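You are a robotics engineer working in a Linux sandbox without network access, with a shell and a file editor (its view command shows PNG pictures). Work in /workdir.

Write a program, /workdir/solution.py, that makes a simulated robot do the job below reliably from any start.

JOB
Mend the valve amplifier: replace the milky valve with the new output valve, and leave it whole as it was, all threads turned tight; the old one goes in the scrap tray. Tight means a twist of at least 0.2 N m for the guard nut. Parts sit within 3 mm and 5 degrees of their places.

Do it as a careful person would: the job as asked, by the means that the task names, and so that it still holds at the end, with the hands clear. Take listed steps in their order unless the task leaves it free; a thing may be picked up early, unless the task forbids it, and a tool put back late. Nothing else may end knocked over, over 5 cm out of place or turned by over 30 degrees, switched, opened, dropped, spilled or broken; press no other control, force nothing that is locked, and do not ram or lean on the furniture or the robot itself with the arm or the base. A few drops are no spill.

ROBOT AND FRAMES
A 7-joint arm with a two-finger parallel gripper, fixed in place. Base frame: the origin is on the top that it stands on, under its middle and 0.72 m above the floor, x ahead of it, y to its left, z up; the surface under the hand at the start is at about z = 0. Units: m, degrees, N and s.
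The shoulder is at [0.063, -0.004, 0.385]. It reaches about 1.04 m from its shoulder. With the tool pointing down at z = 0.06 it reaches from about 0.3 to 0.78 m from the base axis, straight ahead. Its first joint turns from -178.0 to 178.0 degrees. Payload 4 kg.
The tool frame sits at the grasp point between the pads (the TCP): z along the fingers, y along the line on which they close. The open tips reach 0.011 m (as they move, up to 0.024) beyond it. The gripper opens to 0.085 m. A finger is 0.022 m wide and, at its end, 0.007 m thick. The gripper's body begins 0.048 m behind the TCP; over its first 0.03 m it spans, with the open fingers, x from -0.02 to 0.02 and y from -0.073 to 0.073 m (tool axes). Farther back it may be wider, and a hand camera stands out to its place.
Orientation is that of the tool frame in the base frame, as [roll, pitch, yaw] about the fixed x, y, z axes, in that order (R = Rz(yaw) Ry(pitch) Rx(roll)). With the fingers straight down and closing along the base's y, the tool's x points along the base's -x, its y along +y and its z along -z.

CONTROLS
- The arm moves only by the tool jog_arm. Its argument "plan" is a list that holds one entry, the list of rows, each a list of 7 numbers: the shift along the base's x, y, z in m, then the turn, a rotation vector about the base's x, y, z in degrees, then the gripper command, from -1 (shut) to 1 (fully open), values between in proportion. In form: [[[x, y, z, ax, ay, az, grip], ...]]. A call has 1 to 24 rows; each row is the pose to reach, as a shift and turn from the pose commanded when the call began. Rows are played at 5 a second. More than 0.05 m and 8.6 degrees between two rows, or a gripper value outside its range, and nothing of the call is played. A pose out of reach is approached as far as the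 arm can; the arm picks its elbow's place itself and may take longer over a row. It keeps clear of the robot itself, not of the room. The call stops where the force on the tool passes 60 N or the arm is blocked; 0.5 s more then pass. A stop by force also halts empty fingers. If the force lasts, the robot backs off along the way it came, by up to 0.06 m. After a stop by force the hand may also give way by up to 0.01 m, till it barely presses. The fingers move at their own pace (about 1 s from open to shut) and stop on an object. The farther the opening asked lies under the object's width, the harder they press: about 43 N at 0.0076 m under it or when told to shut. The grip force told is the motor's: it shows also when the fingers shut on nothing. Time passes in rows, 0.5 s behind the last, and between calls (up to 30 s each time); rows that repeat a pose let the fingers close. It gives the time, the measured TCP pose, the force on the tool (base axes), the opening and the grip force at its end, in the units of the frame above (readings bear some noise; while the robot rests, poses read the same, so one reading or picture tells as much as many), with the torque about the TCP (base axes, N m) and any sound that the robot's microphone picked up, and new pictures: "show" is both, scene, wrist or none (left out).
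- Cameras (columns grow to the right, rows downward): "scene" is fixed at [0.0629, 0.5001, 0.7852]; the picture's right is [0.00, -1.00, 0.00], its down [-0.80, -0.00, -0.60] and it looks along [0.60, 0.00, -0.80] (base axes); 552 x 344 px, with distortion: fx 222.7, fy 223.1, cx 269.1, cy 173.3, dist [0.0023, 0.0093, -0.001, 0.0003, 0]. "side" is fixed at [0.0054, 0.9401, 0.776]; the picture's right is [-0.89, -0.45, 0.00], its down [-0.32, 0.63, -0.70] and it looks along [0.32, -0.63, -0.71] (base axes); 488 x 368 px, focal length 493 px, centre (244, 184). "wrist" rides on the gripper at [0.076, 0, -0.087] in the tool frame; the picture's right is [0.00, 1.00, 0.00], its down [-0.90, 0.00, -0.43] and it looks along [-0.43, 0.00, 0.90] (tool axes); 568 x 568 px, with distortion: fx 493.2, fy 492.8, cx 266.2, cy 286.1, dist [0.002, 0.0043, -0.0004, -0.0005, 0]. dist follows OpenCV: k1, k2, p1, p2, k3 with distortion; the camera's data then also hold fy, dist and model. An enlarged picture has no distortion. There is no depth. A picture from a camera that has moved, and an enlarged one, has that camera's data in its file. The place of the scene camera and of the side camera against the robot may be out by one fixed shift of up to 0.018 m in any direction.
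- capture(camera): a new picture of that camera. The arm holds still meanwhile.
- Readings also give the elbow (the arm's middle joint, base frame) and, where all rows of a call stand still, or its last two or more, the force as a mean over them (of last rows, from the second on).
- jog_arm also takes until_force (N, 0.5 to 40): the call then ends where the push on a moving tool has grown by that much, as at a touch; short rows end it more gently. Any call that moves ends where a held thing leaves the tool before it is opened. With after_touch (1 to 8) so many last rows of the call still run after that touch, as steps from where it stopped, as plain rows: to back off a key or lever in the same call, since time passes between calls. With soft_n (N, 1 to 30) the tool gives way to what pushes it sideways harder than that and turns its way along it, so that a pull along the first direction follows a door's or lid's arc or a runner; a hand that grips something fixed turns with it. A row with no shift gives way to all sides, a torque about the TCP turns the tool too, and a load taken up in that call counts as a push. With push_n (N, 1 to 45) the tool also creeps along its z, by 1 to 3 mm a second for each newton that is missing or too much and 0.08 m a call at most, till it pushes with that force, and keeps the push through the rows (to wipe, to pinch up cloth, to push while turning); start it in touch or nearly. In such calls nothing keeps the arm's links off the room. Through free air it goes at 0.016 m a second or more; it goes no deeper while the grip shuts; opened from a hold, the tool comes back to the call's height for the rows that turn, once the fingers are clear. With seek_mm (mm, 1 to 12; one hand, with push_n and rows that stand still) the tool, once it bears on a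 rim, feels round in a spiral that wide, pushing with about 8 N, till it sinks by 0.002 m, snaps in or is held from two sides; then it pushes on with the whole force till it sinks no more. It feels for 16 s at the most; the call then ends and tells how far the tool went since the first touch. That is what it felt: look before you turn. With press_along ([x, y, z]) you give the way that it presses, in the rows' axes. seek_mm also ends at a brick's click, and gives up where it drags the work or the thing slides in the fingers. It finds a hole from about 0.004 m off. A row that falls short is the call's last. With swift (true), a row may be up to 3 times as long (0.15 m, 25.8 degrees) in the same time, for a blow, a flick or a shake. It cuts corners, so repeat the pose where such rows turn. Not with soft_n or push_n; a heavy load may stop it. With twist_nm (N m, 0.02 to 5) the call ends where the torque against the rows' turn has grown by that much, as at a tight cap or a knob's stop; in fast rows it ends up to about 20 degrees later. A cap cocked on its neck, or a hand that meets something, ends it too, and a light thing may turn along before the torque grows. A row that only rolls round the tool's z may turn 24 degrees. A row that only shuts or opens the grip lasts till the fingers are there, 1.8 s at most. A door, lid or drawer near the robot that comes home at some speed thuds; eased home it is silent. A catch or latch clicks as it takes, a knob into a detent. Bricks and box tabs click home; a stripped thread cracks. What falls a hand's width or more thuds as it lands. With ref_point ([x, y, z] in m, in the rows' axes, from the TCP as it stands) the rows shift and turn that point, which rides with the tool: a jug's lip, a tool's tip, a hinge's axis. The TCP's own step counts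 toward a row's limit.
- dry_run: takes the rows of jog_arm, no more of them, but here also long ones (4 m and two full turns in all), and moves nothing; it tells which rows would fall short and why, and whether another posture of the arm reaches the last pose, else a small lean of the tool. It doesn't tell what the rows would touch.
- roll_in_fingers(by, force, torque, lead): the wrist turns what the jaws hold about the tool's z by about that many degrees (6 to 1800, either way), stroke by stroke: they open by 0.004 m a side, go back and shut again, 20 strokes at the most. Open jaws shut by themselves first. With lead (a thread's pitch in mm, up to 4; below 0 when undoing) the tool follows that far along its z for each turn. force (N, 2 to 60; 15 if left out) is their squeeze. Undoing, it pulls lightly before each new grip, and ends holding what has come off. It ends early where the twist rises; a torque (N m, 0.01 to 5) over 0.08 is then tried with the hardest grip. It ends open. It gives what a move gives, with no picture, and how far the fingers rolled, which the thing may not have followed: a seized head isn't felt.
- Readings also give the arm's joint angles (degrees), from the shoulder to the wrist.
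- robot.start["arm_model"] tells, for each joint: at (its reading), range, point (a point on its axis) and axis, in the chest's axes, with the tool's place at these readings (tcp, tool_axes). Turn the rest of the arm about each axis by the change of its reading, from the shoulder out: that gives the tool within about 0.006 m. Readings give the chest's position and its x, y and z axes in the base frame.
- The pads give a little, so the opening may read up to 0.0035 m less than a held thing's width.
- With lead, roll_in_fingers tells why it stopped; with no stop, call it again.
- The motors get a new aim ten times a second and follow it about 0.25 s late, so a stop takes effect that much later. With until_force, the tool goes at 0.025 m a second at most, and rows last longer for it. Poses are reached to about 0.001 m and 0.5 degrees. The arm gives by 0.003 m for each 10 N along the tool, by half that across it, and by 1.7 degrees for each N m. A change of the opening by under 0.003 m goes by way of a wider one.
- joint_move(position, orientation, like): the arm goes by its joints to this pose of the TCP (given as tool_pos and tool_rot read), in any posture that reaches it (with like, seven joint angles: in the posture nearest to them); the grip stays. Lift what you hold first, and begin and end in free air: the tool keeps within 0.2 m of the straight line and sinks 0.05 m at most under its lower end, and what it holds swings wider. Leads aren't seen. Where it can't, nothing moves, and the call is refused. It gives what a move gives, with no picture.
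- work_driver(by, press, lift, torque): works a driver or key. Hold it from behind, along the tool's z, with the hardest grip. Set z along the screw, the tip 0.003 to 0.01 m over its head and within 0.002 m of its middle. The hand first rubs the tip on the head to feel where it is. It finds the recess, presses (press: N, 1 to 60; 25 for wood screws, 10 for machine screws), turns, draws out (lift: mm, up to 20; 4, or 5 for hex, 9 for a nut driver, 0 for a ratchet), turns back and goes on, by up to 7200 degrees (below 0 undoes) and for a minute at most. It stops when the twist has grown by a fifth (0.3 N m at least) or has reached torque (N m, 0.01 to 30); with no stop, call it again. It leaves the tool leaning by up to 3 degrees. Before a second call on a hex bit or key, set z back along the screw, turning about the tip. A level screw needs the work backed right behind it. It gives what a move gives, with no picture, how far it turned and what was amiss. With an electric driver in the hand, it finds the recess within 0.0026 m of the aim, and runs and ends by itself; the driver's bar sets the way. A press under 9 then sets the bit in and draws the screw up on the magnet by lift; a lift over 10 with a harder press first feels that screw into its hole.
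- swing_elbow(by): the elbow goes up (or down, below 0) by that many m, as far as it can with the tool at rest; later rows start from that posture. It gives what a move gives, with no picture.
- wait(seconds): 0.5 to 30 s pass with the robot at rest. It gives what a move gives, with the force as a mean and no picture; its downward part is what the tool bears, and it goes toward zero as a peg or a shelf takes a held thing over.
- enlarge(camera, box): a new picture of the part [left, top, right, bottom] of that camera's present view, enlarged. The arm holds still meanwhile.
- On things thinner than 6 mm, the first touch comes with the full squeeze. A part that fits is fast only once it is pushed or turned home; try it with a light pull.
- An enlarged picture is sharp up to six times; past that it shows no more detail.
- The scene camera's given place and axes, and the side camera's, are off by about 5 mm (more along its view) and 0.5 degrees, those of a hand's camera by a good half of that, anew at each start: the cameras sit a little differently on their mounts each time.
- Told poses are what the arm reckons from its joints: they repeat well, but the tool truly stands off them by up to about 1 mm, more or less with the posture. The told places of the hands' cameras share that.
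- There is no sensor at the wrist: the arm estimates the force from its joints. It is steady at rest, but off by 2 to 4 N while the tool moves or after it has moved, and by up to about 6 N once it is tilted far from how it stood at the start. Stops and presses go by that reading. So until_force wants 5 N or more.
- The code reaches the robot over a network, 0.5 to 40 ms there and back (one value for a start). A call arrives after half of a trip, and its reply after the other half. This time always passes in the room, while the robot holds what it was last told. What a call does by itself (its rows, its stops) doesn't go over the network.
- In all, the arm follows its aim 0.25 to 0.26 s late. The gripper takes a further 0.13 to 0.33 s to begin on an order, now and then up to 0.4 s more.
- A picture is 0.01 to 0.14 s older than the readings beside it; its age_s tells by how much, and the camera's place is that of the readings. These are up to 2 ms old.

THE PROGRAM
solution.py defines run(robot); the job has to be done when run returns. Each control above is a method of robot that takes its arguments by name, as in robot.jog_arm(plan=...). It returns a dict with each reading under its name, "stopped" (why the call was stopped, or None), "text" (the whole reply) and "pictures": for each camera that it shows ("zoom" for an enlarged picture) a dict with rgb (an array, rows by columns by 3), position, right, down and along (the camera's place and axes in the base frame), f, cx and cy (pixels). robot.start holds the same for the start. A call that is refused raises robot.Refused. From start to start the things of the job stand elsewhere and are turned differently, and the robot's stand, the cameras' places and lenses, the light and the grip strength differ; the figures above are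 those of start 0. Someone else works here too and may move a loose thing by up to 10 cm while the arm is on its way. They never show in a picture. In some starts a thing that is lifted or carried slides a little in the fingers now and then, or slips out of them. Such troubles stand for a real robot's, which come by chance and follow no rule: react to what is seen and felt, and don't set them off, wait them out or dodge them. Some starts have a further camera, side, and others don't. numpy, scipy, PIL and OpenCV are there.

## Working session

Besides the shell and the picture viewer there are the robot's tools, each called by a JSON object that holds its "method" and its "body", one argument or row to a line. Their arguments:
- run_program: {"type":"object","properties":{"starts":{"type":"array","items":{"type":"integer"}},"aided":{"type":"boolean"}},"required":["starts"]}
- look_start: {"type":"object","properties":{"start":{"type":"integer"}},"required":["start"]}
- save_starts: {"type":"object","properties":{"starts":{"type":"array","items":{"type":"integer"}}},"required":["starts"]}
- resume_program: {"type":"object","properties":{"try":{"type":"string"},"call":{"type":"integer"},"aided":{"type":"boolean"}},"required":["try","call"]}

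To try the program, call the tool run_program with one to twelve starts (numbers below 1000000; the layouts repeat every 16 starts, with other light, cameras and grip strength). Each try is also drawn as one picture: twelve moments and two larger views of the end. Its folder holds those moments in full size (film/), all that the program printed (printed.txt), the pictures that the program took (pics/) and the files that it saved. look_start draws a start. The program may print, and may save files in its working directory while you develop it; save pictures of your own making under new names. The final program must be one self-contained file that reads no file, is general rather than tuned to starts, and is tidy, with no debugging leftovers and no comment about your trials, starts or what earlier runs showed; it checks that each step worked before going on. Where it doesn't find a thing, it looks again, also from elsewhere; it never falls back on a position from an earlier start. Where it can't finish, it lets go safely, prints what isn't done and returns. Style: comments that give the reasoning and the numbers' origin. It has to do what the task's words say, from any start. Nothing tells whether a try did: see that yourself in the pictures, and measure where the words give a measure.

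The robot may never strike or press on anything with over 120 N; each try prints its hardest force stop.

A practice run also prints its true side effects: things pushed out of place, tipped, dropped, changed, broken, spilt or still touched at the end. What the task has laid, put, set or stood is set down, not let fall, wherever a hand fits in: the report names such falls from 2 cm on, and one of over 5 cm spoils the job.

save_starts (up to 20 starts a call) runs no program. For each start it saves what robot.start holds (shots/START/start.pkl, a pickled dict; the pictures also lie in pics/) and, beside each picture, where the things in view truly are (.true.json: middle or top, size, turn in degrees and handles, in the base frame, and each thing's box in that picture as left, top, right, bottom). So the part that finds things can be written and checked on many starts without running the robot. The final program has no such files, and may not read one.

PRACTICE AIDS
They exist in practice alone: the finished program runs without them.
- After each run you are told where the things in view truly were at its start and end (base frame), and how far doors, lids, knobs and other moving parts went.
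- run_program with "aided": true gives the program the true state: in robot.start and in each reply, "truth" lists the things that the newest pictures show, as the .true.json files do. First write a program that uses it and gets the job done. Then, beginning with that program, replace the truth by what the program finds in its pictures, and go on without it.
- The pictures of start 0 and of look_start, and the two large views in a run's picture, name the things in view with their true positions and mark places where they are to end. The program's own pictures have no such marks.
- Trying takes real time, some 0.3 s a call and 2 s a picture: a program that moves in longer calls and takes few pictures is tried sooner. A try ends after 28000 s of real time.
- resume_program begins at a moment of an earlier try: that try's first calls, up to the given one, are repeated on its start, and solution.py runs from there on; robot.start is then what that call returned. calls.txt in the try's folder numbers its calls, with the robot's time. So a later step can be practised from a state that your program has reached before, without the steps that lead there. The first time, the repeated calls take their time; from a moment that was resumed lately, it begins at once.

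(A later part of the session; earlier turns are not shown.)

```bash
cd /workdir && cat src/p1_geom.py src/p2_kin.py src/p3_vis.py
```

```text
"""Mends the valve amplifier: nuts and guard off, valves swapped, guard and nuts back on.

Lengths are in metres and angles in degrees.  A pose is a 4 x 4 matrix.  The amplifier's frame
has its origin on the table under the middle of the guard, x along the guard toward the scrap
tray, y toward the transformers and z up.  Sizes of things are measured from pictures.
"""
from contextlib import suppress
from copy import copy
from functools import partial
from itertools import product

import cv2
import numpy as np
from scipy.ndimage import gaussian_filter1d
from scipy.spatial.transform import Rotation

X, Y, Z = np.eye(3)

# The amplifier and what stands by it, in its own frame.
BOARD_TOP = 0.009
CHASSIS_TOP = 0.065
GUARD_TOP = 0.166
GUARD_HALF = np.array([0.124, 0.025])
GUARD_DEPTH = 0.015
VENTS_X = 0.028 * np.arange(-2, 3)
VENT_RADIUS = 0.0075
STUDS_X = (0.105, -0.105)
STUD_TOP = 0.174
SOCKETS_X = (0.0, 0.056, -0.056)
TRAY_AT = np.array([0.222, 0.025])
TRAY_HALF = np.array([0.05, 0.065])
TRAY_FLOOR = 0.013
TRAY_RIM = 0.037
STAND_AT = np.array([-0.215, 0.0])

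# A nut's frame lies in the middle of its top face.
NUT_RADIUS = 0.0132
NUT_HEIGHT = 0.013
NUT_HEAD = 0.009    # the knurled part; the collar lies under it
COLLAR_RADIUS = 0.007
NUT_PITCH = 0.001
NUT_TURNS = 6       # the stud stands 8 mm proud, and its first 2 mm carry no thread

# A valve's frame lies at the tip of its spigot, with z toward the dome.
VALVE_LENGTH = 0.089
BASE_SPAN = (0.012, 0.034)
BASE_RADIUS = 0.0162
GLASS_RADIUS = 0.0146
GLASS_MIDDLE = 0.056
VALVE_SEAT = 0.066

# The gripper.
FULL_OPENING = 0.0852
SHUT = 0.0
PAD_HALF = 0.011
HOVER = 0.04    # the last and the first stretch of a way are straight down and up, and slow
STROKE = 180    # a nut is turned this far at a time, to keep the elbow in
RUN_UP = 0.03   # the fingers come down this far behind a part that they are to push
LEAST_BEND = 20  # with the elbow straighter than this, the arm moves jerkily
SLIP = "left the tool"  # how the robot tells that a thing has slipped

# What a loose part may lie on.
FLOORS = ("table", "board", "tray")
SHELVES = ("guard", "chassis")


class Failure(Exception):
    """A step cannot be finished."""


class Lost(Exception):
    """A thing has slipped out of the fingers, or was not caught by them."""


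# ---------------------------------------------------------------- geometry

def first_of(items):
    """What (score, thing) pairs are compared by."""
    return items[0]


def unit(v):
    return np.asarray(v, float) / np.linalg.norm(v)


def level(angle):
    """The level direction at this azimuth."""
    return np.array([np.cos(np.radians(angle)), np.sin(np.radians(angle)), 0.0])


def azimuth(v):
    return np.degrees(np.arctan2(v[1], v[0]))


def pose(shift=(0, 0, 0), turn=(0, 0, 0)):
    """The pose with this shift and this rotation vector."""
    T = np.eye(4)
    T[:3, :3] = cv2.Rodrigues(np.radians(np.asarray(turn, float)))[0]
    T[:3, 3] = shift
    return T


def frame(origin, z, x):
    """The pose with this z axis, and with its x axis as near to x as can be."""
    z = unit(z)
    x = unit(x - z * np.dot(x, z))
    T = np.eye(4)
    T[:3] = np.column_stack([x, np.cross(z, x), z, origin])
    return T


def inverse(T):
    return np.linalg.inv(T)


def place(T, points):
    return np.asarray(points, float) @ T[:3, :3].T + T[:3, 3]


def downward(point, yaw):
    """The tool's pose at this point with the fingers straight down and its x at this azimuth."""
    return frame(point, -Z, level(yaw))


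def shifted(T, shift):
    return pose(shift) @ T


def turned(T, turn):
    """T turned about its own origin by a rotation vector in the outer axes."""
    return pose(T[:3, 3], turn) @ pose(-T[:3, 3]) @ T


def gap(start, end):
    """The shift and the rotation vector that lead from one pose to another."""
    turn = Rotation.from_matrix(end[:3, :3] @ start[:3, :3].T).as_rotvec(degrees=True)
    return end[:3, 3] - start[:3, 3], turn


def span(low, high, step):
    return np.linspace(low, high, max(2, int(np.ceil(abs(high - low) / step)) + 1))


def box_skin(xs, ys, zs, step):
    """Points on the faces of a box."""
    grid = np.stack(np.meshgrid(*[span(*r, step) for r in (xs, ys, zs)], indexing="ij"), -1)
    outer = np.ones(grid.shape[:3], bool)
    outer[1:-1, 1:-1, 1:-1] = False
    return grid[outer]


def ring(count):
    a = np.arange(count) * 2 * np.pi / count
    return np.column_stack([np.cos(a), np.sin(a), 0 * a])


def tube_skin(radius, zs, step):
    """Points on the wall of a cylinder about the z axis."""
    around = radius * ring(max(6, int(2 * np.pi * radius / step)))
    return np.vstack([around + z * Z for z in span(*zs, step)])


# ---------------------------------------------------------------- the arm's joints

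class Chain:
    """Forward and inverse kinematics from the arm model that the robot tells."""

    def __init__(self, start):
        model = start["arm_model"]
        axes = np.array(start["chest axes"])
        chest = frame(start["chest position"], axes[2], axes[0])
        self.at = np.array(model["at"])
        self.limits = np.array(model["range"])
        self.points = place(chest, model["point"])
        self.axes = np.array(model["axis"]) @ chest[:3, :3].T
        tool_axes = np.array(model["tool_axes"])
        self.tool = chest @ frame(model["tcp"], tool_axes[2], tool_axes[0])
        self.wrist_in_tool = place(inverse(self.tool), self.points[5])
        self.reach = np.linalg.norm(np.diff(self.points[[1, 3, 5]], axis=0), axis=1).sum()

    def forward(self, q):
        """The tool's pose, and a point on each joint's axis with that axis."""
        T, points, axes = np.eye(4), [], []
        for point, axis, angle in zip(self.points, self.axes, q - self.at):
            points.append(place(T, point))
            axes.append(T[:3, :3] @ axis)
            step = pose(turn=axis * angle)
            step[:3, 3] = point - step[:3, :3] @ point
            T = T @ step
        return T @ self.tool, np.array(points), np.array(axes)

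    def postures(self, tool, swing):
        """Elbow-up joint angles for this tool pose, with the third joint at `swing`."""
        wrist = place(tool, self.wrist_in_tool)
        if np.linalg.norm(wrist - self.points[1]) > self.reach:
            return []
        q = np.array([azimuth(wrist - self.points[0]), 30, swing, 90, 0, 0, 0.0])
        for _ in range(25):  # joints 1, 2 and 4 place the wrist ...
            now, points, axes = self.forward(q)
            miss = wrist - points[5]
            if np.linalg.norm(miss) < 1e-4:
                break
            jacobian = np.cross(axes, points[5] - points)[[0, 1, 3]].T
            step = np.degrees(np.linalg.lstsq(jacobian, miss, rcond=1e-3)[0])
            q[[0, 1, 3]] += step / max(1, np.abs(step).max() / 25)
        else:
            return []
        # ... and the last three, whose axes meet there, turn the tool.
        basis = frame(wrist, axes[4], np.cross(axes[5], axes[4]))[:3, :3]
        M = basis.T @ tool[:3, :3] @ now[:3, :3].T @ basis
        found = []
        for side in (1, -1):
            q[4] = azimuth(side * M[:, 2])
            q[5] = side * np.degrees(np.arccos(np.clip(M[2, 2], -1, 1)))
            q[6] = azimuth(side * M[2] * [-1, 1, 0]) * np.sign(axes[4] @ axes[6])
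            if self.slack(q) > 0:
                found.append(q.copy())
        return found

    def follow(self, q, tool):
        """The posture that a straight move from q to a tool pose ends in, or None."""
        for _ in range(40):
            now, points, axes = self.forward(q)
            shift, turn = gap(now, tool)
            miss = np.concatenate([shift, np.radians(turn)])
            if np.linalg.norm(miss) < 1e-3:
                return q if self.slack(q) > -6 else None
            jacobian = np.hstack([np.cross(axes, now[:3, 3] - points), axes]).T
            step = np.degrees(np.linalg.lstsq(jacobian, miss, rcond=1e-3)[0])
            q = q + step / max(1, np.abs(step).max() / 8)
        return None

    @staticmethod
    def raised(q, angle):
        """The posture with the upper arm nearer to upright by this angle."""
        return q - np.clip(q[1], -angle, angle) * np.eye(7)[1]

    def slack(self, q):
        """How far the joints stand inside their ranges, less 6 degrees kept for small moves."""
        return min((q - self.limits[:, 0]).min(), (self.limits[:, 1] - q).min()) - 6

    def strain(self, q):
        """Low for a posture with the elbow up and no joint near its end or stretched out."""
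        return (abs(q[2]) + 0.3 * abs(q[4]) + 0.1 * abs(q[6]) + 4 * max(0, 20 - self.slack(q))
                + 4 * max(0, 35 - q[3]) + 2 * max(0, 25 - abs(q[5])) + 200 * (q[5] < 0))


# ---------------------------------------------------------------- what is in the way

def fingertip(opening):
    """How far the tips reach beyond the TCP: they move on an arc as the fingers shut."""
    return np.interp(opening, [0.035, 0.06, FULL_OPENING], [0.024, 0.020, 0.011])


def leaning(corner, yaw, lean):
    """The tool's pose with the pads' lowest corner at a point.  It leans from straight down,
    with its x at this azimuth, about the closing line; above 0 the camera goes up."""
    return (downward(corner, yaw) @ pose(turn=lean * Y)
            @ pose((np.copysign(PAD_HALF, lean), 0, -fingertip(2 * NUT_RADIUS))))


def hand_skin(opening):
    """Points on the gripper, its cameras and the wrist, in the tool frame."""
    tip, pad = fingertip(opening), opening / 2
    knee, knuckle = np.array([0, pad + 0.032, tip - 0.046]), np.array([0, 0.071, -0.08])
    finger = np.vstack([
        box_skin((-PAD_HALF, PAD_HALF), (pad, pad + 0.0075), (tip - 0.037, tip), 0.004),
        box_skin((-0.008, 0.008), (pad + 0.014, pad + 0.0145), (tip - 0.042, tip - 0.007), 0.005),
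        box_skin((-0.0195, 0.0195), (pad, pad + 0.014), (-0.06, tip - 0.04), 0.008),
        *[knee + (knuckle - knee) * t + x * X
          for t in span(0, 1, 0.1) for x in (-0.014, -0.005, 0.005, 0.014)],
        box_skin((-0.014, 0.014), (0.05, 0.071), (-0.1, -0.08), 0.01)])
    bulge = tube_skin(0.055, (-0.125, -0.082), 0.008)
    return np.vstack([
        finger, finger * [1, -1, 1],
        box_skin((-0.02, 0.02), (-0.03, 0.03), (-0.06, -0.048), 0.008),
        tube_skin(0.045, (-0.125, -0.068), 0.008),
        bulge[bulge[:, 0] < -0.045],
        tube_skin(0.05, (-0.36, -0.135), 0.02),
        box_skin((0.04, 0.098), (-0.022, 0.022), (-0.12, -0.07), 0.01),
        box_skin((0.04, 0.088), (-0.05, 0.05), (-0.2, -0.135), 0.015)])


class Solid:
    """A box, or with a radius a cylinder along z, given in the frame T."""

    def __init__(self, T, xs, ys, zs, radius=0.0):
        limits = np.array([xs, ys, zs], float)
        self.middle = T @ pose(limits.mean(1))
        self.into = inverse(self.middle)
        self.half = np.abs(limits[:, 1] - limits[:, 0]) / 2
        self.radius = radius
        self.top = self.middle[2, 3] + self.half[2]

    @classmethod
    def cylinder(cls, T, x, y, radius, zs):
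        return cls(T, (x, x), (y, y), zs, radius)

    def distances(self, points):
        out = np.abs(place(self.into, points)) - self.half
        beside = np.hypot(*np.maximum(out[:, :2], 0).T) + np.minimum(out[:, :2].max(1), 0)
        out = np.column_stack([beside - self.radius, out[:, 2]])
        return np.hypot(*np.maximum(out, 0).T) + np.minimum(out.max(1), 0)

    def corners(self):
        box = box_skin(*np.outer(self.half, [-1, 1]), 10)
        return place(self.middle, (box[:, None] + self.radius * ring(16)).reshape(-1, 3))


def robot_solids(cameras):
    """The table, and what belongs to the robot, by name."""
    base = np.eye(4)
    return {"table": Solid(base, (-2, 2), (-2, 2), (-1, 0)),
            "robot's plate": Solid(base, (-0.09, 0.135), (-0.145, 0.215), (0, 0.1)),
            "mast": Solid.cylinder(base, -0.05, 0.155, 0.028, (0, 1.5)),
            **{("camera", k): Solid(pose(position), *[(-0.03, 0.03)] * 3)
               for k, position in enumerate(cameras)}}


def bench_solids(amp):
    """The amplifier and what stands about it, by name."""
    return {
        "board": Solid(amp, (-0.29, 0.29), (-0.11, 0.16), (-1, BOARD_TOP)),
        "chassis": Solid(amp, (-0.131, 0.131), (-0.051, 0.121), (0, CHASSIS_TOP)),
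        "knobs": Solid(amp, (-0.045, 0.102), (-0.067, 0), (0.028, 0.058)),
        "transformers": Solid(amp, (-0.118, 0.113), (0.056, 0.12), (0, 0.129)),
        "stand": Solid.cylinder(amp, *STAND_AT, 0.0245, (0, 0.0255)),
        "leaflet": Solid(amp @ pose((0, 0.17, 0), (-45, 0, 0)), (-0.33, 0.3), (0, 0.2), (0, 0.4)),
        "microphone": Solid(amp, (0.25, 0.37), (0.23, 0.6), (0.2, 0.42)),
        "cloths": Solid(amp, (0.4, 0.7), (0.0, 0.4), (0, 0.09)),
        **{("post", x): Solid.cylinder(amp, x, 0, 0.0065, (0, STUD_TOP)) for x in STUDS_X},
        **{("valve", x): Solid.cylinder(amp, x, 0, BASE_RADIUS, (0, VALVE_SEAT + VALVE_LENGTH))
           for x in SOCKETS_X}}


def tray_solids(tray):
    """The floor and the four walls of a tray whose frame lies on the table under its middle."""
    (x, y), wall, zs = TRAY_HALF, 0.005, (0, TRAY_RIM)
    return {"tray": Solid(tray, (-x, x), (-y, y), (-1, TRAY_FLOOR)),
            **{("rim x", s): Solid(tray, (s * x, s * (x + wall)), (-y, y), zs) for s in (1, -1)},
            **{("rim y", s): Solid(tray, (-x, x), (s * y, s * (y + wall)), zs) for s in (1, -1)}}


# ---------------------------------------------------------------- pictures

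def ramp(values, low, high):
    return np.clip((values - low) / (high - low), 0, 1)


def sample(image, pixels):
    """The image at these pixels (an array of rows by columns by 2), interpolated."""
    pixels = pixels.astype(np.float32)
    return cv2.remap(image, pixels[..., 0], pixels[..., 1], cv2.INTER_LINEAR,
                     borderMode=cv2.BORDER_REPLICATE)


class View:
    """A picture, its camera, and which of its pixels show the scene rather than the hand."""

    def __init__(self, picture, mount=np.eye(4)):
        self.rgb = picture["rgb"].astype(np.float32)
        self.camera = frame(picture["position"], picture["along"], picture["right"]) @ mount
        self.focal = np.array([picture["f"], picture.get("fy", picture["f"])])
        self.centre = np.array([picture["cx"], picture["cy"]])
        self.dist = np.array(picture.get("dist", np.zeros(5)))
        self.clear = np.zeros(self.rgb.shape[:2], np.uint8)
        self.clear[2:-2, 2:-2] = 1

    def project(self, local):
        """The pixels of points given in the camera's own frame."""
        xy = np.clip(local[..., :2] / np.maximum(local[..., 2:], 1e-3), -3, 3)
        k1, k2, p1, p2, k3 = self.dist
        r2 = (xy ** 2).sum(-1, keepdims=True)
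        gain = 1 + r2 * (k1 + r2 * (k2 + r2 * k3)) + 2 * (xy @ [p2, p1])[..., None]
        return (xy * gain + r2 * [p2, p1]) * self.focal + self.centre

    def pixels(self, points):
        return self.project(place(inverse(self.camera), points))
< truncated lines 379-415 >
...rom board and table alike."""
        return np.log(cv2.GaussianBlur(self.rgb[..., 0], (0, 0), 0.7) + 8)

    def warmth(self):
        """High on board, table and guard, low on black or grey parts, in sun and in shade."""
        r, _, b = np.log(cv2.GaussianBlur(self.rgb, (0, 0), 0.7) + 8).transpose(2, 0, 1)
        return r - 0.85 * b

    def unblackness(self):
        """Low on black parts, also where they lie on grey metal."""
        return self.warmth() + 0.5 * self.light()

    def yellowness(self):
        """A map whose edges are those of the guard, whatever the light on it."""
        _, g, b = cv2.GaussianBlur(self.rgb, (0, 0), 0.7).transpose(2, 0, 1)
        return 2 * (g - b) / (g + b + 40)


# ---------------------------------------------------------------- finding things roughly

def patch(xs, ys, z, step):
    x, y = np.meshgrid(span(*xs, step), span(*ys, step))
    return np.column_stack([x.ravel(), y.ravel(), np.full(x.size, z)])


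def square(half, step):
    return patch((-half, half), (-half, half), 0, step)


def best_place(view, pattern, places, yaws, most):
    """The pose at which a pattern fits the picture best, and its score of at most 1.

    A pattern is a list of (map, points of the thing, the map's expected values there); at most
    `most` points of each are used.  The score is their mean correlation, lessened where the map
    is flat (it should vary by well over 0.05) or where points are out of sight.
    """
    into = inverse(view.camera)
    origins = place(into, places).astype(np.float32)
    best = (-np.inf, None)
    for yaw in yaws:
        turn = into[:3, :3] @ pose(turn=yaw * Z)[:3, :3]
        score = 0
        for image, points, expected in pattern:
            some = np.random.default_rng(0).permutation(len(points))[:most]
            local = origins[:, None] + (points[some] @ turn.T).astype(np.float32)
            values, clear = view.lookup(image, view.project(local))
            share = clear / np.maximum(clear.sum(1, keepdims=True), 1)
            a, b = [v - (share * v).sum(1, keepdims=True) for v in (values, expected[some])]
            spreads = [(share * v * v).sum(1) + 0.05 ** 2 for v in (a, b)]
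            score += (share * a * b).sum(1) * np.sqrt(clear.mean(1) / (spreads[0] * spreads[1]))
        k = int(np.argmax(score))
        if score[k] / len(pattern) > best[0]:
            best = (score[k] / len(pattern), pose(places[k], yaw * Z))
    return best


def spots(view, mask, z, step):
    """The places at height z that the marked pixels show, thinned out to one in each cell."""
    rows, columns = np.nonzero(mask & (view.clear > 0))
    rays = np.column_stack([(np.column_stack([columns, rows]) - view.centre) / view.focal,
                            np.ones(len(rows))]) @ view.camera[:3, :3].T
    rays, eye = rays[rays[:, 2] < -0.1], view.camera[:3, 3]
    points = eye + rays * ((z - eye[2]) / rays[:, 2:])
    points = points[np.hypot(*points[:, :2].T) < 1.0]
    cells = np.unique(np.round(points[:, :2] / step), axis=0) * step
    return np.column_stack([cells, np.full(len(cells), z)])


def search(view, pattern, places, step, yaws):
    """best_place over the given places and yaws, then twice more finely about the best."""
    if len(places) == 0:
        return 0.0, np.eye(4)
    score, T = best_place(view, pattern, places, yaws, 200)
    turns = np.linspace(-1, 1, 7) * (yaws[1] - yaws[0]) if len(yaws) > 1 else np.zeros(1)
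    for fine in (1, 1 / 3):
        near = T[:3, 3] + fine * square(step, step / 2.9)
        score, T = best_place(view, pattern, near, azimuth(T[:3, 0]) + fine * turns, 2000)
    return score, T


def within(points, xs, half_y):
    return (points[:, 0] > xs[0]) & (points[:, 0] < xs[1]) & (np.abs(points[:, 1]) < half_y)


def spot_amplifier(view):
    """A score and the amplifier's frame, from the colours of board, tray and guard."""
    yellow, red = view.colours()
    floor = patch((-0.33, 0.33), (-0.15, 0.2), BOARD_TOP, 0.012)
    tray = within(floor - [*TRAY_AT, 0], (-TRAY_HALF[0], TRAY_HALF[0]), TRAY_HALF[1])
    board = within(floor - 0.025 * Y, (-0.29, 0.29), 0.135) & ~tray
    open_floor = ~within(floor - 0.1 * Y, (-0.15, 0.15), 0.16)
    chassis = patch((-0.125, 0.125), (-0.045, 0.11), CHASSIS_TOP, 0.02)
    guard = patch((-0.12, 0.12), (-0.02, 0.02), GUARD_TOP, 0.01)
    pattern = [(red, np.vstack([floor[open_floor], chassis]), np.r_[board[open_floor], 0 * chassis[:, 0]]),
               (yellow, np.vstack([floor[open_floor], guard]), np.r_[tray[open_floor], 1 + 0 * guard[:, 0]])]
    reds = spots(view, red > 0.8, 0, 0.025)[:, None] + square(0.1, 0.025)
    places = np.unique(np.round(reds.reshape(-1, 3) / 0.025), axis=0) * 0.025
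    return search(view, pattern, places, 0.025, np.arange(0, 360, 10))


def spot_guard(view, places, yaws, nuts_on=False):
    """A score and the guard's frame: more yellow than what is round it and seen in its vents.

    With the nuts on, these mark its ends, beyond which the yellow tray may show.
    """
    x, y = GUARD_HALF
    reach = x if nuts_on else x + 0.02
    points = patch((-reach, reach), (-y - 0.01, y + 0.01), 0, 0.002)
    vents = np.hypot(np.abs(points[:, :1] - VENTS_X).min(1), points[:, 1]) < VENT_RADIUS
    nuts = np.hypot(np.abs(points[:, :1] - STUDS_X).min(1), points[:, 1]) < NUT_RADIUS * nuts_on
    points[nuts, 2] = NUT_HEIGHT / 2
    sheet = within(points, (-x, x), y) & ~vents & ~nuts
    return search(view, [(view.yellowness(), points, 1.0 * sheet)], places, 0.006, yaws)


def spot_tray(view, places):
    """A score and the tray's frame, which lies on the table: a yellow oblong with a rim."""
    x, y = TRAY_HALF + 0.005
    points = patch((-x - 0.02, x + 0.02), (-y - 0.02, y + 0.02), TRAY_RIM - 0.007, 0.003)
    pattern = [(view.yellowness(), points, 1.0 * within(points, (-x, x), y))]
    return search(view, pattern, places, 0.008, np.arange(0, 180, 10))


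def match_nut(view, image, nut):
    """A score and the pose of a nut near this pose, by the black silhouette it should show.
    Its middle is left out, since the floor or the stud may show in the bore."""
    middle = place(nut, -NUT_HEAD / 2 * Z)
    sight = frame(np.zeros(3), middle - view.camera[:3, 3], view.camera[:3, 0])
    points = square(0.022, 0.002)
    radii = np.linalg.norm(points, axis=1)
    points = place(sight, points[(radii > 0.0045) & (radii < 0.022)])
    rays = middle + points + span(-0.015, 0.015, 0.002)[:, None, None] * sight[:3, 2]
    miss = [Solid.cylinder(nut, 0, 0, radius, (-depth, 0)).distances(rays.reshape(-1, 3))
            for radius, depth in ((NUT_RADIUS, NUT_HEAD), (COLLAR_RADIUS, NUT_HEIGHT))]
    outside = ramp(np.reshape(miss, (-1, len(points))).min(0), -0.001, 0.002)
    score, T = search(view, [(image, points, outside)], middle + square(0.008, 0.004), 0.004, [0])
    return score, shifted(nut, T[:3, 3] - middle)


def spot_nut(view, places):
    """A score and the frame of a nut that lies flat or stands on its rim: the darkest few blobs
    of its size are matched against both.  Which side is up doesn't show, black on black."""
    image, found = view.unblackness(), [(0.0, np.eye(4))]
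    points = square(0.02, 0.002)
    outside = ramp(np.linalg.norm(points, axis=1), 0.009, 0.015)
    for _ in range(3):
        score, flat = search(view, [(image, points - NUT_HEAD / 2 * Z, outside)], places, 0.004, [0])
        if score < 0.4:
            break
        rims = [flat @ frame(NUT_HEAD / 2 * axis, axis, Z) for axis in ring(24)]
        found += [match_nut(view, image, T) for T in (flat, *rims)]
        places = places[np.linalg.norm(places - flat[:3, 3], axis=1) > 0.02]
    return max(found, key=first_of)


def spot_valve(view, places):
    """A score and the frame of a valve that lies with its middle at one of the places.

    Its base is black from side to side, while the glass shows a black core only half as wide.
    """
    points = patch((-0.01, VALVE_LENGTH + 0.01), (-0.025, 0.025), 0, 0.0015)
    warmth = np.ones(len(points))
    for xs, radius, value in [((0.002, 0.012), 0.01, 0.3), ((0, 0.012), 0.004, 0),
                              (BASE_SPAN, BASE_RADIUS, 0), ((BASE_SPAN[1], 0.076), GLASS_RADIUS, 0.55),
                              ((0.038, 0.068), 0.007, 0.05), ((0.076, 0.082), 0.014, 0.15),
                              ((0.082, 0.088), 0.012, 0.1)]:
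        warmth[within(points, xs, radius)] = value
    pattern = [(view.warmth(), points - VALVE_LENGTH / 2 * X, warmth)]
    one = search(view, pattern, places, 0.005, np.arange(0, 360, 10))
    near = one[1][:3, 3] + square(0.01, 0.005)
    other = search(view, pattern, near, 0.005, azimuth(-one[1][:3, 0]) + np.array([-5, 0, 5]))
    score, T = max(one, other, key=first_of)
    return score, frame(T[:3, 3] - VALVE_LENGTH / 2 * T[:3, 0], T[:3, 0], -Z)


# ---------------------------------------------------------------- fitting outlines

def prism_outline(eye, points, normals, depth):
    """The outline of a plate whose top face has these rim points and outward normals: where a
    wall faces the eye it is the wall's lower edge.  Gives points, tangents and the way out."""
    lower = np.einsum("ij,ij->i", normals, eye - points) > 0
    return (points - np.outer(lower * depth, Z), np.cross(Z, normals),
            normals + np.outer(1 - 2 * lower, Z))


def guard_outline(eye):
    """The guard's sides, ends and vents; its frame lies in the middle of its top face."""
    (x, y), sheet = GUARD_HALF, 0.002
    along, across = span(-x + 0.004, x - 0.004, 0.004), span(-y + 0.005, y - 0.005, 0.002)
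    rims = [(v * X + VENT_RADIUS * ring(24), -ring(24), sheet) for v in VENTS_X]
    for s in (1, -1):
        rims.append((np.outer(along, X) + s * y * Y, np.tile(s * Y, (len(along), 1)), GUARD_DEPTH))
        rims.append((np.outer(across, Y) + s * x * X, np.tile(s * X, (len(across), 1)), sheet))
    return [np.vstack(part) for part in zip(*[prism_outline(eye, *rim) for rim in rims])]


def lathe_outline(eye, profile):
    """The outline of a convex turned part, given as (radius, z) from its foot to its top."""
    profile = np.array(profile)
    faces = np.vstack([(0, -1), [unit(d[::-1] * [1, -1]) for d in np.diff(profile, axis=0)], (0, 1)])
    around, parts = ring(72), []
    for k, (radius, z) in enumerate(profile):  # a corner shows where just one of its faces does
        points = radius * around + z * Z
        below, above = [n * around + m * Z for n, m in faces[k:k + 2]]
        facing = [np.einsum("ij,ij->i", n, eye - points) > 0 for n in (below, above)]
        keep = facing[0] != facing[1]
        parts.append((points[keep], np.cross(Z, around[keep]), (below + above)[keep]))
    for (n, m), low, high in zip(faces[1:], profile, profile[1:]):  # where sight grazes a face
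        cosine = (low[0] - m / n * (eye[2] - low[1])) / max(np.hypot(*eye[:2]), 1e-6)
        if abs(cosine) < 1:
            for side in (1, -1):
                out = level(azimuth(eye) + side * np.degrees(np.arccos(cosine)))
                a, b = low[0] * out + low[1] * Z, high[0] * out + high[1] * Z
                t = span(0.1, 0.9, 0.001 / np.linalg.norm(b - a))[:, None]
                parts.append((a + t * (b - a), unit(b - a) + 0 * t, n * out + m * Z + 0 * t))
    return [np.vstack(part) for part in zip(*parts)]


def nut_outline(eye):
    return lathe_outline(eye, [(NUT_RADIUS, -NUT_HEAD), (NUT_RADIUS, 0)])


def valve_outline(eye):
    """The sides and the foot of the black base, in a frame at the middle of the glass."""
    low, high = np.array(BASE_SPAN) - GLASS_MIDDLE
    radius = BASE_RADIUS - 0.0005  # light spills over its dark edge
    parts = lathe_outline(eye, [(radius - 0.001, low), (radius, low + 0.001), (radius, high)])
    return [part[parts[0][:, 2] < high - 0.002] for part in parts]


def find_edges(view, image, pixels, normals, reach):
    """How far along each normal the image rises most steeply, whether it does so clearly,
    and whether that stretch is in plain view."""
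    steps = np.arange(-reach - 2, reach + 2.1, 0.5)
    lines = pixels[:, None] + normals[:, None] * steps[:, None]
    slope = 2 * gaussian_filter1d(sample(image, lines), 1.6, axis=1, order=1)
    peak = 4 + np.argmax((slope * np.exp(-0.5 * (steps / reach) ** 2))[:, 4:-4], axis=1)
    before, at, after = [slope[np.arange(len(peak)), peak + k] for k in (-1, 0, 1)]
    fine = np.clip(0.5 * (before - after) / np.minimum(before - 2 * at + after, -1e-6), -1, 1)
    clear = view.lookup(image, lines[:, [4, len(steps) // 2, -5]])[1].all(1)
    return steps[peak] + 0.5 * fine, clear & (at > 0.03), clear


def fit(views, images, outline, guess, spread, reaches, mount_spread=(0,) * 6):
    """Fit a thing's outline to the edges in some pictures.

    The images are brighter outside the thing than in it.  spread tells how far the guess may be
    off, as shifts and turns in the thing's own axes (0 holds one fixed); mount_spread tells the
    same of the camera's mount.  Edges are sought within each of the reaches (metres) in turn.
    Gives the pose, the correction of the mount, and the share of the outline that was matched.
    """
    spread = np.array([*spread, *mount_spread], float)
    x = np.zeros(12)

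    def poses(x):
        x = x * spread
        return guess @ pose(x[:3], x[3:6]), pose(x[6:9], x[9:])

    def seen(view, x):
        thing, mount = poses(x)
        return inverse(view.camera @ mount) @ thing

    for reach in reaches:
        slopes, misses, widths, shown = [], [], [], 0
        for view, image in zip(views, images):
            T = seen(view, x)
            points, tangents, outward = outline(inverse(T)[:3, 3])
            pixels, ahead, out = [view.project(place(T, points + 1e-4 * d))
                                  for d in (0, tangents, outward)]
            normals = (ahead - pixels)[:, ::-1] * [1, -1]
            normals *= np.sign(np.einsum("ij,ij->i", normals, out - pixels))[:, None]
            normals /= np.linalg.norm(normals, axis=1, keepdims=True) + 1e-12
            width = max(2.0, reach * view.scale(guess[:3, 3]))
            miss, good, clear = find_edges(view, image, pixels, normals, width)
            moved = [view.project(place(seen(view, x + 1e-3 * e), points)) for e in np.eye(12)]
            slopes.append(1e3 * np.einsum("kij,ij->ik", moved - pixels, normals)[good])
            misses.append(miss[good])
            widths.append(np.full(good.sum(), width))
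            shown += clear.sum()
        J, misses, widths = np.vstack(slopes), np.concatenate(misses), np.concatenate(widths)
        step = np.zeros(12)
        for share in (1, 0.6, 0.4, 0.3, 0.25, 0.25):  # edges that don't agree count less and less
            left = (misses - J @ step) / (share * widths)
            weights = 1 / (1 + left ** 2) ** 2 / (0.5 * widths) ** 2
            step = np.linalg.solve((J.T * weights) @ J + np.eye(12), (J.T * weights) @ misses - x)
        x = x + step
    return (*poses(x), (np.abs(left) < 2).sum() / max(shown, 30))
```

```bash
cd /workdir && sed -n 30,78p src/p3_vis.py; cat src/p4_hand.py
```

```text
        r2 = (xy ** 2).sum(-1, keepdims=True)
        gain = 1 + r2 * (k1 + r2 * (k2 + r2 * k3)) + 2 * (xy @ [p2, p1])[..., None]
        return (xy * gain + r2 * [p2, p1]) * self.focal + self.centre

    def pixels(self, points):
        return self.project(place(inverse(self.camera), points))

    def scale(self, point):
        """Pixels to the metre at this point."""
        return self.focal[0] / max(place(inverse(self.camera), point)[2], 0.03)

    def hide(self, points):
        """Leave out the part of the picture that these points span."""
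        local = place(inverse(self.camera), points)
        pixels = self.project(local[local[:, 2] > 0.03])
        if len(pixels) > 2:
            cv2.fillConvexPoly(self.clear, cv2.convexHull(np.round(pixels).astype(np.int32)), 0)

    def without(self, solids, height):
        """A copy that leaves out what these solids show above a height."""
        view = copy(self)
        view.clear = self.clear.copy()
        for solid in solids:
            if solid.top > height:
                view.hide(np.maximum(solid.corners(), [-np.inf, -np.inf, height]))
        return view

    def lookup(self, image, pixels):
        """The image's values at these pixels, and whether they show the scene."""
        height, width = self.clear.shape
        columns = np.clip(np.round(pixels[..., 0]), 0, width - 1).astype(int)
        rows = np.clip(np.round(pixels[..., 1]), 0, height - 1).astype(int)
        return image[rows, columns], self.clear[rows, columns] > 0

    def colours(self):
        """Soft maps of yellow and red.  Ratios of channels don't change with light and shade:
        log green/blue is over 1 on guard and tray, 0.4 on the table and 0 on the board;
        log red/green is 0.8 on the board and under 0.4 on the others."""
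        r, g, b = np.log(cv2.GaussianBlur(self.rgb, (0, 0), 0.7) + 4).transpose(2, 0, 1)
        return ramp(g - b, 0.5, 0.75), ramp(r - g, 0.35, 0.6) * ramp(g - b, 0.45, 0.25)

    def light(self):
        """Log of the red channel, in which black parts stand out from board and table alike."""
        return np.log(cv2.GaussianBlur(self.rgb[..., 0], (0, 0), 0.7) + 8)

    def warmth(self):
        """High on board, table and guard, low on black or grey parts, in sun and in shade."""
        r, _, b = np.log(cv2.GaussianBlur(self.rgb, (0, 0), 0.7) + 8).transpose(2, 0, 1)
        return r - 0.85 * b
# ---------------------------------------------------------------- moving the hand

def hide_fingers(view, tool, opening):
    """Leave the pads, and the links behind them, out of a picture from the hand camera."""
    skin = hand_skin(opening)
    for side in (1, -1):
        finger = skin[(side * skin[:, 1] > 0) & (skin[:, 2] > -0.045)]
        link = finger[:, 2] < fingertip(opening) - 0.039
        view.hide(place(tool, finger[link]))
        view.hide(place(tool, finger[~link]))


class Hand:
    """Moves the tool, takes pictures, and keeps track of what is in the way."""

    def __init__(self, robot):
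        self.robot = robot
        self.chain = Chain(robot.start)
        self.part = None               # the part in the fingers
        self.held = np.eye(4)          # its pose in the tool frame
        self.heard = ""                # the sounds picked up since this was last emptied
        self.note(robot.start)
        self.aim = self.tool           # the pose last commanded: rows count from it
        self.opening = FULL_OPENING    # the opening last commanded
        pictures = robot.start["pictures"]
        self.solids = robot_solids([p["position"] for name, p in pictures.items() if name != "wrist"])
        self.whole = View(pictures["wrist"])
        self.lens = inverse(self.tool) @ self.whole.camera
        self.mount = np.eye(4)         # how far the hand camera is off its told place

    def note(self, reply):
        """Take in the readings of a reply."""
        turn = Rotation.from_euler("xyz", reply["tool_rot"], degrees=True)
        self.tool = pose(reply["tool_pos"], turn.as_rotvec(degrees=True))
        self.joints = np.array(reply["joint angles"])
        self.width = reply["gripper_width"]
        self.heard += str(reply.get("heard", ""))
        return reply

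    def watch_part(self, reply):
        """Keep track of the part held, and raise Lost if the fingers have shut without it."""
        part = self.part
        if part is not None:
            part.near = place(self.tool @ self.held, part.middle)
            if SLIP in reply["text"]:  # the fingers may yet catch it by another edge
                self.note(self.robot.wait(seconds=0.5))
            if self.width < 0.005:
                self.part, part.astray = None, True
                raise Lost(f"the {part.name} slipped out of the fingers")

    def play(self, steps, **options):
        """Play steps of (shift, turn, opening).  Tells why they stopped, or None."""
        rows = [[*map(float, shift), *map(float, turn),
                 float(np.clip(2 * opening / FULL_OPENING - 1, -1, 1))]
                for shift, turn, opening in steps]
        reply = self.note(self.robot.jog_arm(plan=[rows], **options))
        shift, turn, self.opening = steps[-1]
        end = shifted(turned(self.aim, turn), shift)
        stopped = reply["stopped"] or ("out of reach" if "out of reach" in reply["text"] else None)
        slipped = SLIP in (stopped or "")
        if stopped and not slipped and "until_force" in options and shift.any():
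            # The command stays on the rows' line, as far along it as the tool got.
            share = gap(self.aim, self.tool)[0] @ shift / (shift @ shift)
            self.aim = shifted(turned(self.aim, share * turn), share * shift)
        else:
            self.aim = self.tool if stopped or "push_n" in options else end
        self.watch_part(reply)
        return self.move(end, **options) if slipped else stopped

    def grip(self, opening):
        self.play([(np.zeros(3), np.zeros(3), opening)])

    def move(self, target, stride=0.03, **options):
        """Go straight to a pose, by at most this stride a row.  Tells why it stopped, or None."""
        while True:
            shift, turn = gap(self.aim, target)
            count = int(max(np.linalg.norm(shift) / stride, np.linalg.norm(turn) / 7)) + 1
            stopped = self.play([(shift * k / count, turn * k / count, self.opening)
                                 for k in range(1, min(count, 24) + 1)], **options)
            if stopped or count <= 24:
                return stopped

    def glide(self, target):
        """A straight move through what should be free air."""
        stopped = self.move(target)
        if stopped:
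            raise Failure("the arm was stopped on its way: " + stopped)

    def feel(self, target, force=7, stride=0.003):
        """Go slowly toward a pose until something pushes back.  Tells how far short it ends.

        The force reading jumps by up to 4 N as the arm sets off, so a stop counts only if a
        second go gets no farther.
        """
        way = unit(target[:3, 3] - self.aim[:3, 3])
        short = np.inf
        while True:
            stopped = self.move(target, stride, until_force=force)
            before, short = short, gap(self.tool, target)[0] @ way
            if not stopped or short > before - 0.002:
                return short

    def spin(self, angle, rise=0.0):
        """Turn the downward tool about its own axis.  At over 12 degrees a row the last joint
        can't keep up, and the elbow swings far out."""
        count = int(np.ceil(abs(angle) / 12))
        stopped = self.play([(rise * k / count * Z, angle * k / count * Z, self.opening)
                             for k in range(1, count + 1)])
        if stopped:
            raise Failure("the hand was stopped in turning: " + stopped)

    def roll(self, **options):
        """Turn what lies between the fingers stroke by stroke.  Tells what came of it."""
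        reply = self.note(self.robot.roll_in_fingers(**options))
        self.aim, self.opening = self.tool, self.width
        return reply["text"]

    def seek(self, radius, force):
        """Feel round in a spiral for the hole that the part held belongs in, and push it in."""
        self.play([(np.zeros(3), np.zeros(3), self.opening)], seek_mm=1000 * radius,
                  push_n=force, press_along=[0, 0, -1])

    # ---- keeping clear

    def clearance(self, tool, skin, but=()):
        """The least distance from these points of the tool frame to anything in the room."""
        points = place(tool, skin)
        return min(s.distances(points).min() for name, s in self.solids.items() if name not in but)

    def lower(self, names, height):
        """Those of the named things that end below this height."""
        return [name for name in names if name in self.solids and self.solids[name].top < height]

    def arm_clearance(self, q):
        """The clearance of the upper arm and the forearm, whose radius is about 0.055 m."""
        _, joints, _ = self.chain.forward(q)
        t = span(0, 1, 0.1)[:, None]
        links = np.vstack([joints[a] + t * (joints[b] - joints[a]) for a, b in ((1, 3), (3, 5))])
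        return self.clearance(np.eye(4), links) - 0.055

    def posture(self, tool):
        """The strain and the joint angles of the easiest clear posture for a pose, or (inf, None).

        The same pose gives the same posture, so the error of the told pose, which goes with
        the posture, repeats too.
        """
        best = (np.inf, None)
        for swing in (0, 25, -25, 50, -50, 75, -75):
            if best[0] < abs(swing):
                break
            for q in self.chain.postures(tool, swing):
                room = self.arm_clearance(q)
                strain = self.chain.strain(q) + 2000 * max(0, 0.06 - room)
                if room > 0.025 and strain < best[0]:
                    best = (strain, q)
        return best

    def easiest(self, choices, opening, least=0.002, but=(), allowed=lambda tool: True):
        """The best of some (cost, tool pose) that the hand can come down to, or None.

        Each millimetre of room under 6 more than the least counts as much as 10 of strain.
        A floor that the hand stays above needs no room.
        """
        skin, best = hand_skin(opening), (np.inf, None)
        for cost, tool in sorted(choices, key=first_of):
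            if cost >= best[0]:
                break
            if not allowed(tool):
                continue
            above = shifted(tool, HOVER * Z)
            floors = self.lower(FLOORS, place(tool, skin)[:, 2].min())
            room = min(self.clearance(tool, skin, (*but, *floors)),
                       self.clearance(above, skin, but)) - least
            cost += 1e4 * max(0, 0.006 - room)
            if room > 0 and cost < best[0]:
                cost += max(self.posture(tool)[0], self.posture(above)[0])
                best = min(best, (cost, tool), key=first_of)
        return best[1]

    def way_is_clear(self, postures, skin):
        """Whether all keeps its distance while the joints turn evenly from posture to posture."""
        along = [first + t * (last - first) for first, last in zip(postures, postures[1:])
                 for t in span(0, 1, 2 / max(np.abs(last - first).max(), 2))]
        room = min(0.05, *[self.arm_clearance(q) - 0.005 for q in (postures[0], postures[-1])])
        return all(self.clearance(self.chain.forward(q)[0], skin) > 0.018
                   and self.arm_clearance(q) > room
                   for q in np.random.default_rng(0).permutation(along))

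    def lifts(self, tool, q, heights):
        """For each height, the pose and the posture lifted straight up to it or as far as can be."""
        found = []
        for height in heights:
            higher = shifted(tool, max(height - tool[2, 3], 0) * Z)
            reached = self.chain.follow(q, higher)
            if reached is not None and self.chain.slack(reached) > min(0, self.chain.slack(q)) - 1 \
                    and reached[3] > min(q[3], LEAST_BEND) - 1:
                tool, q = higher, reached
            found.append((tool, q))
        return found

    def swing(self, q, target=None):
        """Go to a posture by the joints.  In legs of 45 degrees the arm keeps to the way checked.
        None should end with the wrist straight, where a pose doesn't tell the joints' angles."""
        least = int(np.abs(q - self.joints).max() / 45) + 1
        splits = [np.linspace(self.joints, q, count + 1)[1:] for count in range(least, least + 4)]
        legs = min(splits, key=lambda legs: (np.abs(legs[:-1, 5]) < 6).sum())
        for k, like in enumerate(legs, 1):
            leg = target if k == len(legs) and target is not None else self.chain.forward(like)[0]
            angles = Rotation.from_matrix(leg[:3, :3]).as_euler("xyz", degrees=True)
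            reply = self.note(self.robot.joint_move(
                position=leg[:3, 3].tolist(), orientation=angles.tolist(), like=like.tolist()))
            self.aim = self.tool if reply["stopped"] else leg
            self.watch_part(reply)
            if SLIP in (reply["stopped"] or ""):
                return self.swing(q, target)
            if reply["stopped"]:
                raise Failure("the arm was stopped on its way: " + reply["stopped"])

    def travel(self, target, rises=(0, 10, 20, 40)):
        """Go to a pose in free air by the lowest clear way: straight up, across by the joints,
        and straight down.  Where that isn't enough, the shoulder raises the arm in between."""
        skin = hand_skin(self.width)
        if self.part is not None:
            skin = np.vstack([skin, place(self.held, self.part.skin)])
        goal = self.posture(target)[1]
        if goal is None:
            raise Failure("the place is out of the arm's reach")
        heights = np.arange(min(self.aim[2, 3], target[2, 3]), 0.55, 0.02)
        ends = zip(heights, self.lifts(self.aim, self.joints, heights), self.lifts(target, goal, heights))
        ways = [(height + 0.015 * rise, rise, first, last)
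                for height, first, last in ends for rise in rises]
        for _, rise, (first, q_first), (last, q_last) in sorted(ways, key=first_of):
            between = [self.chain.raised(q, rise) for q in (q_first, q_last) if rise]
            if self.way_is_clear([q_first, *between, q_last], skin):
                break
        else:
            raise Failure("there is no clear way for the arm")
        if first[2, 3] > self.aim[2, 3] + 1e-3:
            self.glide(first)
        try:
            for q in between:
                self.swing(q)
            self.swing(q_last, last)
        except (Failure, self.robot.Refused):  # the robot's own check keeps other margins
            if len(rises) == 1:
                raise Failure("the robot finds no way for the arm")
            return self.travel(target, rises[1:])
        if last[2, 3] > target[2, 3] + 1e-3:
            self.glide(target)

    def reaches(self, target):
        """Travel to a pose where there may be no way to it.  Tells whether the hand got there."""
        try:
            self.travel(target)
        except Failure:
            return False
        return True

    # ---- looking

    def look(self, around=None, radius=0.0):
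        """A picture from the hand camera; given a point, enlarged to show that radius round it."""
        camera = self.tool @ self.lens
        if around is None:
            picture = self.robot.capture(camera="wrist")["pictures"]["wrist"]
        else:
            self.whole.camera = camera @ self.mount
            limit = min(self.whole.clear.shape) - 1
            half = min(radius * self.whole.scale(around), limit / 2)
            middle = np.clip(self.whole.pixels(around), half, limit - half)
            box = [int(v) for v in (*(middle - half), *(middle + half))]
            picture = self.robot.enlarge(camera="wrist", box=box)["pictures"]["zoom"]
        # A picture's own told place isn't quite rigid with the tool, which is what matters here.
        view = View({**picture, "position": camera[:3, 3]}, self.mount)
        hide_fingers(view, self.tool, self.width)
        return view

    def look_down_on(self, point, distance=0.3):
        """A picture of a point from as nearly straight above as the arm gets, or None."""
        choices = []
        for lean in (5, 15, 25, 35):
            for side in range(0, 360, 45):
                along = place(pose(turn=lean * level(side + 90)), -Z)
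                for near in (0, 0.05):
                    eye = point - (distance - near) * along
                    for up in self.outward(point) + np.array([0, -60, 60]):
                        camera = frame(eye, along, np.cross(along, level(up)))
                        choices.append((2 * lean + 500 * near, camera @ inverse(self.lens)))
        tool = self.easiest(choices, FULL_OPENING, least=0.03)
        if tool is None or not self.reaches(tool):
            return None
        self.grip(FULL_OPENING)
        return self.look()

    def outward(self, point):
        """The azimuth of the downward tool's x with the last joint in the middle of its range."""
        return azimuth(point - self.chain.points[0])
```

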